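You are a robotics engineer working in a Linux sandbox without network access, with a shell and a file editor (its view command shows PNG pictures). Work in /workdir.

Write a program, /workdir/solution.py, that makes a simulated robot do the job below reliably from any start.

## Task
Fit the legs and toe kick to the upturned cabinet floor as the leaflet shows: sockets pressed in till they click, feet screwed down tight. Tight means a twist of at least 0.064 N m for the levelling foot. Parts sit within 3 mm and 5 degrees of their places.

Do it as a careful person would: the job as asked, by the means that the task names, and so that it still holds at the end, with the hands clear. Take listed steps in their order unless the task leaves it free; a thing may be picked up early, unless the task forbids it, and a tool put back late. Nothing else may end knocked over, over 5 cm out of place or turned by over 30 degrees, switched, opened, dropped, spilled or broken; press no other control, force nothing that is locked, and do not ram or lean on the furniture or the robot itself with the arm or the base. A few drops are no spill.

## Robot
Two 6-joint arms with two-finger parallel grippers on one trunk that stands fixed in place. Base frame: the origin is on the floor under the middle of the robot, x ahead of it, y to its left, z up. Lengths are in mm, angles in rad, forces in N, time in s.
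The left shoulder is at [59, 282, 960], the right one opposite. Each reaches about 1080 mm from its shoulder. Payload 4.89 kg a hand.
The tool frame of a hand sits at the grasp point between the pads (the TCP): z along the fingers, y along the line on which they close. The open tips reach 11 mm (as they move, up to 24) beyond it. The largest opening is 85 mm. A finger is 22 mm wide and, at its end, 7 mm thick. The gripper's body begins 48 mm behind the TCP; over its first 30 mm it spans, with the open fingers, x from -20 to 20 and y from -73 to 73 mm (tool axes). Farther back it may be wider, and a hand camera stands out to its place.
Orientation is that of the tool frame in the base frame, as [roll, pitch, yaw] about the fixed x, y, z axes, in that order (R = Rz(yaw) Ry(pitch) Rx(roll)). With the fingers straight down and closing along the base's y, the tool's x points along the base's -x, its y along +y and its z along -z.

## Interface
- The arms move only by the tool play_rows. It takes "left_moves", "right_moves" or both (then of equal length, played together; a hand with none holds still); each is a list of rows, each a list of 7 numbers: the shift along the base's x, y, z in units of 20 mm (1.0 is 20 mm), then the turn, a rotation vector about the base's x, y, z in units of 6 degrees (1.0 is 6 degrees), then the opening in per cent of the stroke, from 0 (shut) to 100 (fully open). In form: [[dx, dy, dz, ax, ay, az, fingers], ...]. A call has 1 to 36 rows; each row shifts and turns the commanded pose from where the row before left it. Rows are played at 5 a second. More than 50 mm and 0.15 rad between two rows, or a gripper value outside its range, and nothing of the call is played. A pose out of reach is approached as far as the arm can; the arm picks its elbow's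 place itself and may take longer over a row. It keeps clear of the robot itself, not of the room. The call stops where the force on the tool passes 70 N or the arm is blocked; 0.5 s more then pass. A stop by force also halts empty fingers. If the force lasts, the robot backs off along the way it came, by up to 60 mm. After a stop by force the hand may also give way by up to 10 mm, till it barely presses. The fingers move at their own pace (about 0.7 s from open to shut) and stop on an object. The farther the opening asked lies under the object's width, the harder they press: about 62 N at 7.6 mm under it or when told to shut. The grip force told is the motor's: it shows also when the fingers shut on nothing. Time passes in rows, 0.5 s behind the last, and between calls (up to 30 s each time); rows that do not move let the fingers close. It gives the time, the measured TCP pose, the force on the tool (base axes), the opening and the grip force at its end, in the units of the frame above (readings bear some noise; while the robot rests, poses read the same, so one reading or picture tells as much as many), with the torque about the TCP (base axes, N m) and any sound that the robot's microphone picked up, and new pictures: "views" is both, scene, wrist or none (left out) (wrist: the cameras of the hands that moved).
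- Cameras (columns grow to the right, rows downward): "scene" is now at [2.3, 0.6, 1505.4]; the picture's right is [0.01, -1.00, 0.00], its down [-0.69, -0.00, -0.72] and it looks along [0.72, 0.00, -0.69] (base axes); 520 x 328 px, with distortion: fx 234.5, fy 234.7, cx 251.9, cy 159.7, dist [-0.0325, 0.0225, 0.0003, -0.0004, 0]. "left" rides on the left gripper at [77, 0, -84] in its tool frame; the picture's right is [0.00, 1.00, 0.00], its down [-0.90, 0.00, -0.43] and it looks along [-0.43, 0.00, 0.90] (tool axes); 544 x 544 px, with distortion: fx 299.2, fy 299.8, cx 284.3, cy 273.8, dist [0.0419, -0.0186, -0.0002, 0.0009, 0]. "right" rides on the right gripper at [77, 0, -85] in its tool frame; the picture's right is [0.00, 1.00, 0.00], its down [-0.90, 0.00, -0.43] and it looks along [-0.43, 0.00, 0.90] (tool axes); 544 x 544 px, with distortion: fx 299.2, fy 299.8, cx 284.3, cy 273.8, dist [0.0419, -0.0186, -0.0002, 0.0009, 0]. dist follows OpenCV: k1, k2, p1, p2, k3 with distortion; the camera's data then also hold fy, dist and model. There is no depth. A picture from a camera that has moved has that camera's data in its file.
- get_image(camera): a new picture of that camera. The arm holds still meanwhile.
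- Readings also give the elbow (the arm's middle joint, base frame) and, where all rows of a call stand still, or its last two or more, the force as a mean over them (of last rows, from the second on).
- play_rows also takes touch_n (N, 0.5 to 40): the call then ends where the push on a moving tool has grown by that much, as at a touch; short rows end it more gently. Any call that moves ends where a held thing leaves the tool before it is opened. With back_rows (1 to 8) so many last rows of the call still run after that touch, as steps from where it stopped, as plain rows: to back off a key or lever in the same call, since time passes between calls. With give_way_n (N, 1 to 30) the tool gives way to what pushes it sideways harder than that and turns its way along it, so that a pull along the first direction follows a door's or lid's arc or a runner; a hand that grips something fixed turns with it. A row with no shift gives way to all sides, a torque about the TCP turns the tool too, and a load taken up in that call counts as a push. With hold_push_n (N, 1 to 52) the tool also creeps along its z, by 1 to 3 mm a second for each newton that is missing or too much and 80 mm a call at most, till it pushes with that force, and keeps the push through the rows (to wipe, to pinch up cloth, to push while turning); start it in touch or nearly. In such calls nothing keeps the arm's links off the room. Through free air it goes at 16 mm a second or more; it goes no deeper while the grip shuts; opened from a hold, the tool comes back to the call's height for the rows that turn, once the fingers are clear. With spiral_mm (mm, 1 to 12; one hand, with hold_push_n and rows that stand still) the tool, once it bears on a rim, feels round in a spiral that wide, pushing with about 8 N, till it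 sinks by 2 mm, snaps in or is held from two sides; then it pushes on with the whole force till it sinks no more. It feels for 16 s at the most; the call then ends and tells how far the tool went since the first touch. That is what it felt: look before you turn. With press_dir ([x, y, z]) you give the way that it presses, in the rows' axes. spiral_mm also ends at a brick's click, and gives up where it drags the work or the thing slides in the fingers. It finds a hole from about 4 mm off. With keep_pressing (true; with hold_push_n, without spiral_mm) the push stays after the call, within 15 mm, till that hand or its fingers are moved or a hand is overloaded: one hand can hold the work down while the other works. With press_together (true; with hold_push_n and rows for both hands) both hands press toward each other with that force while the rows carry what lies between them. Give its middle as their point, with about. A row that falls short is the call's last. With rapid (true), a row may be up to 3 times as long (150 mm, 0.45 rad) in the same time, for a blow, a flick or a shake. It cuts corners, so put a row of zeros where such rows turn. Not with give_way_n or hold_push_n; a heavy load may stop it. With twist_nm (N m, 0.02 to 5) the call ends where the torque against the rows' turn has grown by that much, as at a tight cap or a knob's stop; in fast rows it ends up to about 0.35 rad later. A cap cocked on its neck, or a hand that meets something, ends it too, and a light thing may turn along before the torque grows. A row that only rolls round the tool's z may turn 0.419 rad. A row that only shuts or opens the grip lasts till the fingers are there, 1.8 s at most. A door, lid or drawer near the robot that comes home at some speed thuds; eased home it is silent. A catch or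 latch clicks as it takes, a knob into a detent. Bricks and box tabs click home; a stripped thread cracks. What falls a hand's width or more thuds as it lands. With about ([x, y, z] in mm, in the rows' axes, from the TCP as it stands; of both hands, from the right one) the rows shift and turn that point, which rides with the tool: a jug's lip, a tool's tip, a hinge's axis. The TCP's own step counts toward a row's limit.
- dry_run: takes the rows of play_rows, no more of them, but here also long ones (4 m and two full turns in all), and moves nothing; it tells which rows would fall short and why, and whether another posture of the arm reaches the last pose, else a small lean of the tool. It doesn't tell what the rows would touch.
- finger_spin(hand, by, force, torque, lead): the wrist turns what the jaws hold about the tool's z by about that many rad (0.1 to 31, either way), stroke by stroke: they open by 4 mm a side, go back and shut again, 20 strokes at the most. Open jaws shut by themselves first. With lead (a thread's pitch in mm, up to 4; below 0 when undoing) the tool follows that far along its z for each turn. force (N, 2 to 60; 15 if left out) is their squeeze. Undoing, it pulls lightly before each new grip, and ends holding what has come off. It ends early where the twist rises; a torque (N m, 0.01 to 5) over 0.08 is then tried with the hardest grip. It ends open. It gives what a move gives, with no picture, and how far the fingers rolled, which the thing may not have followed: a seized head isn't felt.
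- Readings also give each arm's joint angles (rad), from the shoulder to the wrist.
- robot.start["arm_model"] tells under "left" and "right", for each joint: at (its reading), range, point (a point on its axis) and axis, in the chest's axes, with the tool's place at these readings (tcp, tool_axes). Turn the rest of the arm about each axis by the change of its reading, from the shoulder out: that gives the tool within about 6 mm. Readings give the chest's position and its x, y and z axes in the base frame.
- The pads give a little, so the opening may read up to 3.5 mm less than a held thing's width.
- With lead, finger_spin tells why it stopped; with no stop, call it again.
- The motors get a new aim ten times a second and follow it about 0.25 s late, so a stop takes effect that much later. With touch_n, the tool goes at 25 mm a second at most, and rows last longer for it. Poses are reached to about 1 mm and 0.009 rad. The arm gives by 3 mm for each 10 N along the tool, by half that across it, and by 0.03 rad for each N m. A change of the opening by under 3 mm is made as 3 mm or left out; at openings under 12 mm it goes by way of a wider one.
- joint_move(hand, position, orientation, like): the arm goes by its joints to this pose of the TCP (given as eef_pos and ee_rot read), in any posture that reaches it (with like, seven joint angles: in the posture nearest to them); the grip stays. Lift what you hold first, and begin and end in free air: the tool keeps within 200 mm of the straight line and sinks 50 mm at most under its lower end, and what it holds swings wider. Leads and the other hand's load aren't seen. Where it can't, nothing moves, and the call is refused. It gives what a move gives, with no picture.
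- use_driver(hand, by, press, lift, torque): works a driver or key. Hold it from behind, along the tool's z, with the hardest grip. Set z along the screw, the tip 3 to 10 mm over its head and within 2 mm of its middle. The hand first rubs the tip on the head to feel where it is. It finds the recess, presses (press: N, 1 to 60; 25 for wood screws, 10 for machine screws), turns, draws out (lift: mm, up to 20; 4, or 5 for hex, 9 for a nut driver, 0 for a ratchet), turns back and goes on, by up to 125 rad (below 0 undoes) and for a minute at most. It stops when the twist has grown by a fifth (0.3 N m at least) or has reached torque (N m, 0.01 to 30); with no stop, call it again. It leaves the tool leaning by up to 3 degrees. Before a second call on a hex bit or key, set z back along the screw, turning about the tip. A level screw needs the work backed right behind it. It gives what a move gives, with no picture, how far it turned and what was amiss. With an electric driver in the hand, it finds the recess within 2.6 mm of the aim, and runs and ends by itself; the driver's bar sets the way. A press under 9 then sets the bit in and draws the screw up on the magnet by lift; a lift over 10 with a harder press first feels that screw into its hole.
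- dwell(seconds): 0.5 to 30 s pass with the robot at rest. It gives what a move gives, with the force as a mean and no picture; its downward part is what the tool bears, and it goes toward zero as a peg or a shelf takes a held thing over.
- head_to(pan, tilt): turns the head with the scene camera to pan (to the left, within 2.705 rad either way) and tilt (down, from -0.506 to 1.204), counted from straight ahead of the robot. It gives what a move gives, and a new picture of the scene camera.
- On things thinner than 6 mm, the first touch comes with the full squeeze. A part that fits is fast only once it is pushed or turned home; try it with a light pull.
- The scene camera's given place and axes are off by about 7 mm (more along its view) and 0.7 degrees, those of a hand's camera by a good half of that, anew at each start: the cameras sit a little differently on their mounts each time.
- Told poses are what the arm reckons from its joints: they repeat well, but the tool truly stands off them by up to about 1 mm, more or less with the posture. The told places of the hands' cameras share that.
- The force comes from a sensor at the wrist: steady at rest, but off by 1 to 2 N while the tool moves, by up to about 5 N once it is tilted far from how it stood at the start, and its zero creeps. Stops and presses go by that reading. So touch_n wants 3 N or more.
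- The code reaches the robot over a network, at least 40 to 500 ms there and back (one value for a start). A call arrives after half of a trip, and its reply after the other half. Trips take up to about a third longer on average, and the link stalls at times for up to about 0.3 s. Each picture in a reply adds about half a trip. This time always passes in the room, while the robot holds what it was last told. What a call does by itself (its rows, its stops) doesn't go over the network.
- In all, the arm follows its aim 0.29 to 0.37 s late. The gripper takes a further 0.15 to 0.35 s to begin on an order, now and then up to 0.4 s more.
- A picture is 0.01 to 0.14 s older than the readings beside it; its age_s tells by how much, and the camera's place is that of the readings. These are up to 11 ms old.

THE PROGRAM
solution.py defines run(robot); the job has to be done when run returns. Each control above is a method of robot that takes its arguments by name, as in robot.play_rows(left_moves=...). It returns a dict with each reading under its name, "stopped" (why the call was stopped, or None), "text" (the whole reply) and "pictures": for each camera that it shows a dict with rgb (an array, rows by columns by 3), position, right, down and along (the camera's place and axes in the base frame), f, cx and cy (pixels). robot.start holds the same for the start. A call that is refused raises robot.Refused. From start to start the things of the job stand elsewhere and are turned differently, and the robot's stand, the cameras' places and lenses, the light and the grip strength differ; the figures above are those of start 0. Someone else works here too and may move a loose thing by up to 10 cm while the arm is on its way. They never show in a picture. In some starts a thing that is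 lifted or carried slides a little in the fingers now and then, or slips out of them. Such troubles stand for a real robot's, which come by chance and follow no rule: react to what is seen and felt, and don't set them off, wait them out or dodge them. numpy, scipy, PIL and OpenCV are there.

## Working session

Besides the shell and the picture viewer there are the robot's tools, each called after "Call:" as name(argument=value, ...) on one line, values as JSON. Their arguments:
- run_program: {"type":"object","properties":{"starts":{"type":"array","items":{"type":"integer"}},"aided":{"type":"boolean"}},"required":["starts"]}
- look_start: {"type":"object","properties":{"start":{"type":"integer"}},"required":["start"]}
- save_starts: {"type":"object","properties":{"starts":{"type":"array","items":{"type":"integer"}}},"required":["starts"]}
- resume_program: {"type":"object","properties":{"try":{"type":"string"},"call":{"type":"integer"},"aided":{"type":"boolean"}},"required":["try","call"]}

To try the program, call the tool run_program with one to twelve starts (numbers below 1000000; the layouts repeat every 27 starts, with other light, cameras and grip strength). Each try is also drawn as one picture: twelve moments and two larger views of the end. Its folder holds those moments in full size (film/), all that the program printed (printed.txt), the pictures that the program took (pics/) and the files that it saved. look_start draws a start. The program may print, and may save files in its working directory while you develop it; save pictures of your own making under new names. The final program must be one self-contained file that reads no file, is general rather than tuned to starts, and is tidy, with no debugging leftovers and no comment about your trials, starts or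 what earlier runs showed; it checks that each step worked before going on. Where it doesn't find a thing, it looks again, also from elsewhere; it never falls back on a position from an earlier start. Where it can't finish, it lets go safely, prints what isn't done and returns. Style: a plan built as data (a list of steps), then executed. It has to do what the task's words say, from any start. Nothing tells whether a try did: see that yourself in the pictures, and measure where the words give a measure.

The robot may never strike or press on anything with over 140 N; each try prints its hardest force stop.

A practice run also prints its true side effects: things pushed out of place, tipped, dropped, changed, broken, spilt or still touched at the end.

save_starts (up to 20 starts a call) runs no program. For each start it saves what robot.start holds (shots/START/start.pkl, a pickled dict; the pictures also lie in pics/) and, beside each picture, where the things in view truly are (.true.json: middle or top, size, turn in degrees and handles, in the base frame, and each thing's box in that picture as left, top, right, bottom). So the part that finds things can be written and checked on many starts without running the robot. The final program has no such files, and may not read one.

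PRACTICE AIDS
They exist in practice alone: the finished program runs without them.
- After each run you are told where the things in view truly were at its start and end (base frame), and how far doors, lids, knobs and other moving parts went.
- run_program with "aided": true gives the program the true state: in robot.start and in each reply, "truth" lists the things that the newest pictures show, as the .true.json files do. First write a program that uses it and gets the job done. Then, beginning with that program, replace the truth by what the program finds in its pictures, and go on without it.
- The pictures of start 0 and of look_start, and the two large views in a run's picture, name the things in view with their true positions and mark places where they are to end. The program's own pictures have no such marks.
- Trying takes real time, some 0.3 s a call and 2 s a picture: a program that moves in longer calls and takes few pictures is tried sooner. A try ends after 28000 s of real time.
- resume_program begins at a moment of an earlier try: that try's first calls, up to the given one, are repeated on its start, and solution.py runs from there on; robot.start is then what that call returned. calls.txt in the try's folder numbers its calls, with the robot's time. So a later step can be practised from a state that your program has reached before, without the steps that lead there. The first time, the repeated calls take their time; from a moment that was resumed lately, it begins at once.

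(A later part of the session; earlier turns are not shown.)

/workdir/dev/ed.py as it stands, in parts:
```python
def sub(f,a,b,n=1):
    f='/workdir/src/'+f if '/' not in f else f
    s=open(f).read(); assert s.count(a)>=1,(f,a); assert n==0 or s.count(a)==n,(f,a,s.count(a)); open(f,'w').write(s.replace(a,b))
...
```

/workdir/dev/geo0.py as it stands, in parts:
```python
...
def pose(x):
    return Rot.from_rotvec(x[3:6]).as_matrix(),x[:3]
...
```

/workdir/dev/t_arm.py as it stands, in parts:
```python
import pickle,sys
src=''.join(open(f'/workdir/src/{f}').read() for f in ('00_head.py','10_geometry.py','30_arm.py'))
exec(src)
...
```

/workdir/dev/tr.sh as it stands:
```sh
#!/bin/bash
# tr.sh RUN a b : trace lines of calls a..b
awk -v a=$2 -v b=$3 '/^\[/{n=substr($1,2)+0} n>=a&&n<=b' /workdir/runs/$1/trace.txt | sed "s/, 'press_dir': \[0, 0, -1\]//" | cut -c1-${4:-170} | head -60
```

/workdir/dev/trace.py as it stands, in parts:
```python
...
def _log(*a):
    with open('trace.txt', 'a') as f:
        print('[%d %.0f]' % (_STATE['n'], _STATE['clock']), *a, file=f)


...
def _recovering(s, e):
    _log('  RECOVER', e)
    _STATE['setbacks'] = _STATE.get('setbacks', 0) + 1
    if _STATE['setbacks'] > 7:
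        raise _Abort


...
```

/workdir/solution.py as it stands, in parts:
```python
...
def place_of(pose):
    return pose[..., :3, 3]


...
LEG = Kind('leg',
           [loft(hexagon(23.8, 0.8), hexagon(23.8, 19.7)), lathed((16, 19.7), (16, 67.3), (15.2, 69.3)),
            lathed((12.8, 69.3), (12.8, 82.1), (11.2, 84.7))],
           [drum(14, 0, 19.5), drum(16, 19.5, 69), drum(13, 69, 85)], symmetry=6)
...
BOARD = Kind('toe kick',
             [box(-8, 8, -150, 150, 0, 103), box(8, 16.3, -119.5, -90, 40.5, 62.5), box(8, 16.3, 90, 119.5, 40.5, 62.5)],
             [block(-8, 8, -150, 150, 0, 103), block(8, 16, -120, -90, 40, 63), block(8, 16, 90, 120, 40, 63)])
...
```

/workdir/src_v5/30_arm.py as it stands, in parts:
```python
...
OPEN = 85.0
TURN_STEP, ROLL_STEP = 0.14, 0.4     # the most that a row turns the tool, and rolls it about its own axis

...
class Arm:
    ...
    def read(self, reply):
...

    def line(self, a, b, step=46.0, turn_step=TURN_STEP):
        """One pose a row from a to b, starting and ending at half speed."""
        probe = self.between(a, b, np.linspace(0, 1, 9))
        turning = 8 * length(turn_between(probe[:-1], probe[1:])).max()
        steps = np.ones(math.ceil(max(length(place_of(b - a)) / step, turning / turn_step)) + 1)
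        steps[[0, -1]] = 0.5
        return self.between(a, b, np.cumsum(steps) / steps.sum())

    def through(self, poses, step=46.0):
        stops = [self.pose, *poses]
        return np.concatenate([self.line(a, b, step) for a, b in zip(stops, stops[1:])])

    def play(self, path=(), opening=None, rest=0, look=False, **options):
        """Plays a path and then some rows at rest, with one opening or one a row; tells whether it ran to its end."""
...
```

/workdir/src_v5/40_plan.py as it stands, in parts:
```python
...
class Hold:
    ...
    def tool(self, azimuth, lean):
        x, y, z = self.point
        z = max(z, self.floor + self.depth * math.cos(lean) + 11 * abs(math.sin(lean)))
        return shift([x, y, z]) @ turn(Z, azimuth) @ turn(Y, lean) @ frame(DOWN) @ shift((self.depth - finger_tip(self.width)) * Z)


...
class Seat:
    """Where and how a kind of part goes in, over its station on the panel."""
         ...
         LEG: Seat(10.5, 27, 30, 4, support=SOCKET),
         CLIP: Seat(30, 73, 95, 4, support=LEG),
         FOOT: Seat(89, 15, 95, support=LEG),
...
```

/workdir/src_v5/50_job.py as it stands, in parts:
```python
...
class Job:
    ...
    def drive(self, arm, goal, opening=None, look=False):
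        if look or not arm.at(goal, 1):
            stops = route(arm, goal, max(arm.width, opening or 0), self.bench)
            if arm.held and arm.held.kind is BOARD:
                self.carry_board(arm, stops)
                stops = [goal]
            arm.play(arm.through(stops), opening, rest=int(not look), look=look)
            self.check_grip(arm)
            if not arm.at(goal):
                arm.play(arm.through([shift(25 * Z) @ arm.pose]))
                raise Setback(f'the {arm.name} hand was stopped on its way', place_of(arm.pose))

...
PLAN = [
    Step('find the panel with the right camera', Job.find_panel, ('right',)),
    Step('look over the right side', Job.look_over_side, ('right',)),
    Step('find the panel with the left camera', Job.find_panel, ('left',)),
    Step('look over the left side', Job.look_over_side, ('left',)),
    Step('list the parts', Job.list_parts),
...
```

```bash
cd /workdir; dev/tr.sh 021_start129 62 69 190; dev/tr.sh 021_start129 75 82 190; dev/tr.sh 021_start134 46 52 190; echo; dev/tr.sh 021_start112 58 72 190
```

```text
[62 229]   gauge [-0.5 -1.9 -0.1] [-0.1 -0.  -0.7] merit 0.65
[62 229]   track [-0.6  0.6  0.2] [ 0.  -0.   0.1] merit 0.81 n 71
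[63 232]   lined up lean 10 part (-20.0 -105.0 0.0 y0.0 t0.0)
[64 234]   lower short 6.7 F [-0.5 -0.5 -0.3] stopped in row 7 (le 
[65 237]     play 0 {'hold_push_n': 22} z 804.8 F [-5.5  2.7 21.6] Tz 0.02 w 36.1  
[66 239]     play 0 {'hold_push_n': 42} z 800.1 F [-2.5 -0.1  2.1] Tz 0.04 w 36.1 stopped in row 3 (left hand): the force on the tool passed i snap
[66 239]   insert True [ 0.2 -0.6 -0.8] [-0.1 -0.1 -0.3]
[68 243]   track [0.  0.1 0.1] [-0.  0. -0.] merit 0.88 n 69
[68 243]   behold socket [ 0.2 -0.5 -0.1] [ 0.  -0.   0.3] merit 0.66 local (-19.8 -105.5 -0.1 y0.3 t0.0)
[68 243]   accepted
[68 243] == press in the front left socket
[68 243]   pick left socket (749.8 297.9 760.0 y-179.5 t0.7) lean 1 w 36.0 cost 1.4 
[69 247]   behold socket [-0.8  0.3  0. ] [ 0.6  0.1 -0.2] merit 0.63 local (-24.9 318.9 -8.0 y-179.6 t0.0)
[75 264]   gauge [-1.  -0.4 -0.4] [0.1 0.1 0.3] merit 0.62
[75 264]   track [ 0.7 -0.3 -0. ] [0.  0.  0.1] merit 0.78 n 89
[76 268]   lined up lean 0 part (-20.0 105.0 0.0 y180.0 t0.0)
[77 270]   lower short 8.3 F [0.4 0.1 0.9] stopped in row 6 (le 
[78 273]     play 0 {'hold_push_n': 22} z 804.5 F [-6.2  2.1 21.6] Tz 0.45 w 36.1  
[79 274]     play 0 {'hold_push_n': 42} z 799.9 F [-5.   0.3  3.6] Tz 0.07 w 36.1 stopped in row 4 (left hand): the force on the tool passed i snap
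[80 276]   insert True [ 0.6 -0.1 -1.1] [-0.   0.   0.4]
[82 280]   track [-0.2 -0.3  0. ] [-0.  -0.  -0.1] merit 0.77 n 159
[82 280]   behold socket [-0.   0.1 -0.3] [ 0.  -0.   0.2] merit 0.70 local (-20.0 105.1 -0.3 y-179.8 t0.0)
[82 280]   accepted
[82 280] == put in the rear left leg
[82 280]   pick right leg (674.6 -398.6 750.5 y-17.6 t0.2) lean 20 w 32.0 cost 1.9 
[46 166]   gauge [ 1.1 -0.6 -0.6] [-0.  -0.1  0.2] merit 0.60
[46 166]   track [ 0.8 -2.1  0.1] [-0.  -0.   0.2] merit 0.80 n 68
[47 168]   lined up lean 0 part (95.0 105.0 -0.0 y180.0 t0.0)
[48 170]   lower short 6.9 F [ 0.6 -0.2 -0.5] stopped in row 7 (le 
[49 173]     play 0 {'hold_push_n': 22} z 803.8 F [-6.7  1.1 21.1] Tz 0.11 w 35.9  
[50 174]     play 0 {'hold_push_n': 42} z 799.6 F [-3.9  0.4  3. ] Tz 0.04 w 35.9 stopped in row 3 (left hand): the force on the tool passed i snap
[50 174]   insert True [ 0.9  0.3 -0.8] [-0.2 -0.1 -0. ]
[52 178]   track [ 0.2  0.1 -0.1] [-0.   0.  -0.1] merit 0.86 n 91
[52 178]   behold socket [ 0.3 -0.2 -0.7] [ 0. -0. -0.] merit 0.73 local (95.3 104.8 -0.7 y180.0 t0.0)
[52 178]   accepted
[52 178] == press in the front right socket
[52 178]   pick left socket (750.4 348.0 760.2 y0.3 t0.8) lean 1 w 36.0 cost 1.5 

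[58 207]   behold socket [-2.7  1.9 -0. ] [ 1.1  0.2 -0.6] merit 0.61 local (-112.6 322.9 -8.5 y-1.6 t0.0)
[63 217]   lifted w 38.9
[64 222]   gauge [-0.4  0.7 -2.4] [-0.  -0.2  0.2] merit 0.58
[64 222]   track [-2.2 -0.5 -0.2] [ 0.   0.  -0.6] merit 0.39 n 74
[66 229]   track [ 1.5  0.2 -0.3] [ 0.  -0.  -0.2] merit 0.57 n 473
[66 229]   !! line_up Setback the panel has moved 
[66 229]   RECOVER the panel has moved
[67 233]   gauge [ 0.8 -0.  -1.5] [ 0.1 -3.6 -1. ] merit 0.57
[67 233]   track [-1.6  0.4  0.1] [-0.  -0.   0.1] merit 0.78 n 128
[68 236]   lined up lean 6 part (-90.0 0.0 10.0 y-60.0 t0.0)
[69 239]   lower short -1.7 F [0.1 0.5 0.2] stopped in row 8 (ri 
[71 242]   track [ 0.2 -0.3  0.1] [ 0. -0.  0.] merit 0.83 n 233
[71 242]   behold socket [-0.9 -0.1 -0. ] [-0.   0.  -0.1] merit 0.62 local (-90.9 -0.1 10.0 y-60.1 t0.0)
[71 242]   look_around [775. -70. 759.]
```

```bash
cd /workdir; dev/tr.sh 021_start110 80 92 190; echo; dev/tr.sh 021_start113 146 160 190; echo;  dev/tr.sh 021_start132 113 124 190; dev/tr.sh 021_start132 152 163 190; echo; dev/tr.sh 021_start131 124 137 200
```

```text
[80 253]   lower short 8.9 F [-0.1  0.4 -0.4] stopped in row 7 (le 
[81 256]     play 0 {'hold_push_n': 22} z 810.0 F [-7.6  6.5 24. ] Tz -0.15 w 36.9  
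[82 259]     play 0 {'hold_push_n': 42} z 809.9 F [-10.9   6.1  42.5] Tz -0.22 w 36.9  
[83 261]     play 0 {'hold_push_n': 52} z 809.7 F [-14.    5.5  50.4] Tz -0.37 w 36.9  
[86 265]   gauge [0.1 0.  0.5] [0.1 0.1 0.6] merit 0.58
[86 265]   insert False [-0.3 -0.2  8.6] [-0.2 -0.3 -0.3]
[89 272]   gauge [ 0.   0.  -0.1] [-0.   0.1 -0.1] merit 0.61
[89 272]   track [ 0.2 -0.1  0.1] [-0. -0. -0.] merit 0.81 n 89
[90 275]   lined up lean 40 part (-20.0 105.0 0.0 y-0.0 t0.0)
[91 277]   lower short 9.1 F [ 0.5 -0.1  1.6] stopped in row 6 (le 
[92 280]     play 0 {'hold_push_n': 22} z 810.1 F [-7.5  5.8 22.2] Tz -0.21 w 36.9  

[146 456]   lifted w 42.0
[147 460]   gauge [-0.1  0.4 -0.6] [-0.1  0.2  0.5] merit 0.71
[147 460]   track [ 0.8 -0.3 -0.3] [ 0.  -0.   0.1] merit 0.78 n 60
[148 463]   lined up lean 20 part (-19.3 -104.9 30.0 y-0.0 t0.0)
[149 466]   lower short 48.7 F [-0.5  0.5  0. ] stopped in row 11 (l 
[150 469]     play 0 {'hold_push_n': 10} z 848.6 F [-2.2  1.2  1.1] Tz -0.06 w 42.0  
[151 470]   gauge [0.2 0.5 0.9] [0.1 0.1 0.6] merit 0.63
[151 470]   insert False [ 0.1  0.  22.1] [-0.  -0.1  0.1]
[154 478]   gauge [-0.6 -0.1 -0.5] [-0.4  1.4  4.8] merit 0.69
[154 478]   track [0.3 0.  0. ] [-0. -0.  0.] merit 0.80 n 59
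[155 481]   lined up lean 22 part (-18.6 -105.0 30.0 y-0.0 t0.0)
[156 484]   lower short 49.9 F [-0.5 -0.1  0. ] stopped in row 11 (l 
[157 487]     play 0 {'hold_push_n': 10} z 846.8 F [-2.7  1.8  1.1] Tz -0.06 w 41.6  
[158 488]   gauge [ 0.6 -0.5 -1. ] [-0.2  1.6  0. ] merit 0.77
[159 509]     play 0 {'hold_push_n': 10, 'spiral_mm': 3} z 825.8 F [-4.5 -5.9  8.7] Tz -0.07 w 41.6  
[160 510]   insert True [-1.   2.6 -0.1] [-0.3 -0.5 -0.2]

[113 356]   lined up lean 0 part (-19.9 104.8 10.5 y60.0 t0.0)
[114 359]   lower short 16.3 F [ 0.1 -0.2  1.5] stopped in row 7 (ri 
[115 362]     play 0 {'hold_push_n': 10} z 856.2 F [-0.7 -2.2  9.7] Tz 0.04 w 31.7  
[117 364]   gauge [-0.2  0.  -0.3] [  0.    0.1 -13.1] merit 0.74
[117 364]   insert False [-0.1 -0.1 16.3] [-0.2 -0.  -0.2]
[120 371]   gauge [ 0.  -0.  -0.2] [ 0.1 -0.1 10.4] merit 0.76
[120 371]   track [-0.1  0.  -0. ] [0. 0. 0.] merit 0.81 n 44
[121 374]   lined up lean 0 part (-20.0 104.6 10.5 y60.0 t0.0)
[122 376]   lower short 15.5 F [ 0.  -0.1  1.6] stopped in row 7 (ri 
[123 379]     play 0 {'hold_push_n': 10} z 855.8 F [-1.2 -1.8  9.7] Tz 0.07 w 31.7  
[152 485]   behold clip [-0.7 -0.9  0. ] [-0.3 -0.3  0.6] merit 0.82 local (196.3 330.1 -22.9 y-28.1 t11.4)
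[157 496]   !! pick_up Setback the fingers did not close on the clip 
[157 496]   RECOVER the fingers did not close on the clip
[157 496]   look_around [970. 311. 763.]
[161 507]   track [ 0.3 -0.1 -0.4] [-0.1  0.   0.3] merit 0.80 n 89
[161 507]   loose clip (872.4 222.0 749.6 y151.9 t0.3) 0.68; clip (1045.2 241.2 740.6 y-27.5 t0.7) 0.69; unexpl []
[161 507]   pick left clip (872.4 222.0 749.6 y151.9 t0.3) lean 10 w 42.0 cost 3.1 
[162 516]   behold clip [ 0.4 -1.4  0. ] [-0.2  0.3 -0.7] merit 0.86 local (97.8 241.7 -17.8 y151.3 t0.0)

[126 390]   lifted w 31.7
[127 395]   gauge [ 1.   0.7 -1.1] [-2.  -0.9 -0.6] merit 0.75
[127 395]   track [-0.2  0.7 -0.1] [-0. -0.  0.] merit 0.87 n 109
[128 398]   lined up lean 11 part (-127.0 21.4 16.0 y-50.0 t90.0)
[129 401]   lower short 0.1 F [-0.5 -0.1  1.4] stopped in row 7 (ri 
[131 404]   track [ 0. -1. -0.] [ 0.  -0.   0.1] merit 0.85 n 144
[131 404]   !! behold Setback a leg is not where it was 
[131 404]   RECOVER a leg is not where it was
[131 404]   look_around [685. -20. 784.]
[135 415]   track [ 0.3  0.2 -0.1] [-0.   0.  -0.1] merit 0.89 n 739
[135 415]   loose leg (633.9 -20.7 782.2 y-12.7 t89.3) 0.81; unexpl []
[135 415]   pick right leg (633.9 -20.7 782.2 y-12.7 t89.3) lean 39 w 32.0 cost 6.4 
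[136 428]   behold leg [ 1.  -0.4  0.3] [ 0.2  0.3 -0. ] merit 0.80 local (-140.7 -1.3 14.7 y-12.7 t89.6)
```

```bash
cd /workdir; dev/tr.sh 021_start110 70 79 150; dev/tr.sh 021_start110 93 110 150; echo;  dev/tr.sh 021_start132 124 131 150; echo; grep -H "insert False" runs/01[4-7]*/trace.txt runs/021*/trace.txt | cut -c6-100; cat runs/01[4-7]*/trace.txt runs/021*/trace.txt | awk '/==/{st=$NF} /insert True/{c[st]++} END{for(k in c) print k,c[k]}'
```

```text
[71 228]   track [-0.7 -0.2  0.3] [ 0. -0. -0.] merit 0.89 n 79
[71 228]   behold socket [ 0.4 -0.3 -0.5] [0.  0.  0.2] merit 0.70 local (-19.6 -105.3 -0.5 y0.2 t0.0)
[71 228]   accepted
[71 228] == press in the front left socket
[71 228]   pick left socket (970.1 288.7 750.3 y30.5 t26.2) lean 14 w 36.0 cost 3.3 
[72 234]   behold socket [-0.3 -0.6  0. ] [-0.7 -0.3 -0.5] merit 0.77 local (196.7 309.3 -17.5 y29.6 t26.3)
[77 244]   lifted w 36.9
[78 248]   gauge [ 2.8 -0.8 -0.2] [-0.   0.   0.1] merit 0.59
[78 248]   track [ 0.9 -0.3 -0.1] [-0.  0.  0.] merit 0.85 n 82
[79 251]   lined up lean 40 part (-20.0 105.0 0.0 y-0.0 t0.0)
[93 283]     play 0 {'hold_push_n': 42} z 809.7 F [-11.4   6.1  40.9] Tz -0.21 w 36.9  
[94 286]     play 0 {'hold_push_n': 52} z 809.6 F [-13.7   4.4  51.7] Tz 0.09 w 36.9  
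[97 290]   gauge [-3.9 -0.5 -0.9] [0.1 5.5 0.6] merit 0.68
[98 298]     play 0 {'hold_push_n': 52, 'spiral_mm': 3} z 799.5 F [-4.1  3.2  2.1] Tz -0.12 w 36.9 stopped in row 10 (left hand): it sank and bears ag
[99 300]   insert True [ 1.3  1.2 -1.4] [-0.  -2.8  0.4]
[101 303]   track [-0.2  0.3  0. ] [0. 0. 0.] merit 0.82 n 130
[101 303]   behold socket [ 0.7  0.7 -0.6] [ 0.  -0.  -0.2] merit 0.72 local (-19.3 105.7 -0.6 y-0.2 t0.0)
[101 303]   accepted
[101 303] == put in the rear left leg
[101 303]   pick right leg (846.2 -206.8 750.5 y33.2 t0.2) lean 20 w 32.0 cost 1.9 
[103 314]   behold leg [-0.5 -0.1  0. ] [ 0.2 -0.   2.3] merit 0.81 local (69.9 -185.3 -17.7 y35.3 t0.0)
[108 324]   lifted w 31.7
[109 328]   gauge [ 0.5  0.2 -0.1] [-0.1 -0.1 -0.5] merit 0.72
[109 328]   track [ 0.7  2.2 -0.1] [ 0.  -0.  -0.3] merit 0.82 n 44
[110 331]   lined up lean 20 part (95.1 104.9 10.5 y60.0 t0.0)

[125 382]   gauge [-0.1  0.1 -0.1] [ 0.1  0.1 -3.3] merit 0.70
[126 398]     play 0 {'hold_push_n': 10, 'spiral_mm': 3} z 840.2 F [ 0.  -0.5  1.7] Tz 0.01 w 31.7 stopped in row 10 (right hand): it sank and bears a
[126 398]   insert True [ 0.5 -0.2 -0.1] [0.1 0.1 2. ]
[128 402]   track [-0.5 -0.5  0.2] [-0.  -0.  -0.4] merit 0.91 n 96
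[128 402]   behold leg [0.2 0.2 0.3] [-0.  -0.  -1.3] merit 0.83 local (-19.9 104.9 10.8 y58.7 t0.0)
[128 402]   accepted
[128 402] == put in the front right leg
[128 402]   pick right leg (952.0 -303.6 755.3 y-6.5 t89.7) lean 10 w 32.0 cost 11.4 REST (-127.0 21.4 16.0 y150.0 t90.0)
[129 413]   behold leg [0.1 0.4 1.4] [-1.1  1.7  0.2] merit 0.79 local (179.7 -280.9 -11.1 y-6.6 t91.5)

014_start29/trace.txt:[153 470]   insert False [-1.3 -0.4 13.8] [-0.2  0.   0.1]
014_start32/trace.txt:[199 593]   insert False [ 0.4 -0.3  3.6] [ 0.2 -0.   0.1]
014_start49/trace.txt:[298 967]   insert False [ 0.2 -0.2 41.1] [-0.8 -0.1  0.1]
014_start49/trace.txt:[309 1008]   insert False [-0.2  2.  21.1] [ 0.3  0.2 -0.7]
014_start49/trace.txt:[320 1043]   insert False [-5.8  4.3 20.6] [-0.1 -0.3  0.7]
014_start52/trace.txt:[334 1168]   insert False [ 0.9 -0.9  7.6] [0.1 0.1 0.4]
016_start70/trace.txt:[80 257]   insert False [-0.8 -0.7 10.9] [-0.  -0.1 -0. ]
016_start78/trace.txt:[94 276]   insert False [-0.3 -0.1  8.6] [ 0.1 -0.2 -0.3]
016_start78/trace.txt:[220 628]   insert False [-0.1  0.4  3.6] [ 0.  -0.1 -0.2]
017_start91/trace.txt:[169 487]   insert False [0.8 0.2 9.7] [-0.1 -0.3 -0.2]
021_start110/trace.txt:[86 265]   insert False [-0.3 -0.2  8.6] [-0.2 -0.3 -0.3]
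021_start113/trace.txt:[151 470]   insert False [ 0.1  0.  22.1] [-0.  -0.1  0.1]
021_start132/trace.txt:[117 364]   insert False [-0.1 -0.1 16.3] [-0.2 -0.  -0.2]
clip 100
socket 204
leg 203
foot 198
tongues 47
```

```bash
cd /workdir; cat > /tmp/e1.py <<'E'
exec(open('/workdir/dev/ed.py').read())
A,P,J='30_arm.py','40_plan.py','50_job.py'
sub(J,"            arm.play(arm.through(stops), opening, rest=int(not look), look=look)\n","            arm.play(arm.through(stops, GENTLE if arm.held else BRISK), opening, rest=int(not look), look=look)\n")
sub(A,"def line(self, a, b, step=46.0,","def line(self, a, b, step=BRISK,")
sub(A,"def through(self, poses, step=46.0):","def through(self, poses, step=BRISK):")
sub(A,"TURN_STEP, ROLL_STEP =","BRISK, GENTLE = 46.0, 15.0           # how far a row moves an empty hand, and one that carries a part\nTURN_STEP, ROLL_STEP =")
sub(P,"CLIP: Seat(30, 73, 95, 4, support=LEG),","CLIP: Seat(30, 73, 95, 4, pushes=(10, 10, 10), support=LEG),")
E
python3 /tmp/e1.py; cat > dev/x_drop.py <<'E'


_play1, _pick1, _DROP = Arm.play, Job.pick_up, {}
PLAN[:] = [step for step in PLAN if step.action not in (Job.tighten, Job.straighten, Job.centre) and BOARD not in step.arguments]


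def _picking(job, transfer):
    rng = _DROP.setdefault('rng', np.random.default_rng(int(abs(job.bench.panel.pose[0, 3]) * 1000) + SEED))
    _DROP['z'] = None
    _pick1(job, transfer)
    kind = transfer.part.kind
    if rng.random() < CHANCE[kind.name] and _DROP.get(kind, 0) < 2:
        _DROP[kind] = _DROP.get(kind, 0) + 1
        _DROP['z'], _DROP['late'] = transfer.tool[2, 3] + 32, rng.integers(0, 5)


def _dropping(arm, path=(), opening=None, rest=0, look=False, **options):
    if _DROP.get('z') and arm.held and len(path) > 4 and not options:
        high = np.flatnonzero(np.array(path)[:, 2, 3] > _DROP['z'])
        first = min((high[0] if len(high) else 2) + _DROP['late'], len(path) - 3)
        _DROP['z'], shut = None, arm.opening
        _log('  INDUCED DROP', arm.held.kind.name, np.round(place_of(path[first])))
        _play1(arm, path[:first + 3], [shut] * first + [arm.width + 10] * 3)
        return _play1(arm, opening=shut, rest=3)
    return _play1(arm, path, opening, rest, look, **options)


Arm.play, Job.pick_up = _dropping, _picking
E
sed -i "s/if _STATE\['setbacks'\] > 7:/_STATE['none'] = _STATE.get('none', 0) + ('in sight' in str(e) or 'be reached' in str(e))\n    if _STATE['setbacks'] > 24 or _STATE['none'] > 1:/" dev/trace.py
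cat > dev/mkdrop.sh <<'E'
#!/bin/bash
cd /workdir; (cat src/*.py; echo; echo "SEED = $1"; echo "CHANCE = {'socket': 0.35, 'leg': 0.35, 'clip': 0.6, 'foot': 0.45}"; cat dev/x_drop.py dev/trace.py dev/rec.py) > solution.py; python3 -c "import ast;ast.parse(open('solution.py').read())"
E
chmod +x dev/mkdrop.sh; dev/mkdrop.sh 1
```

```text
(no output)
```

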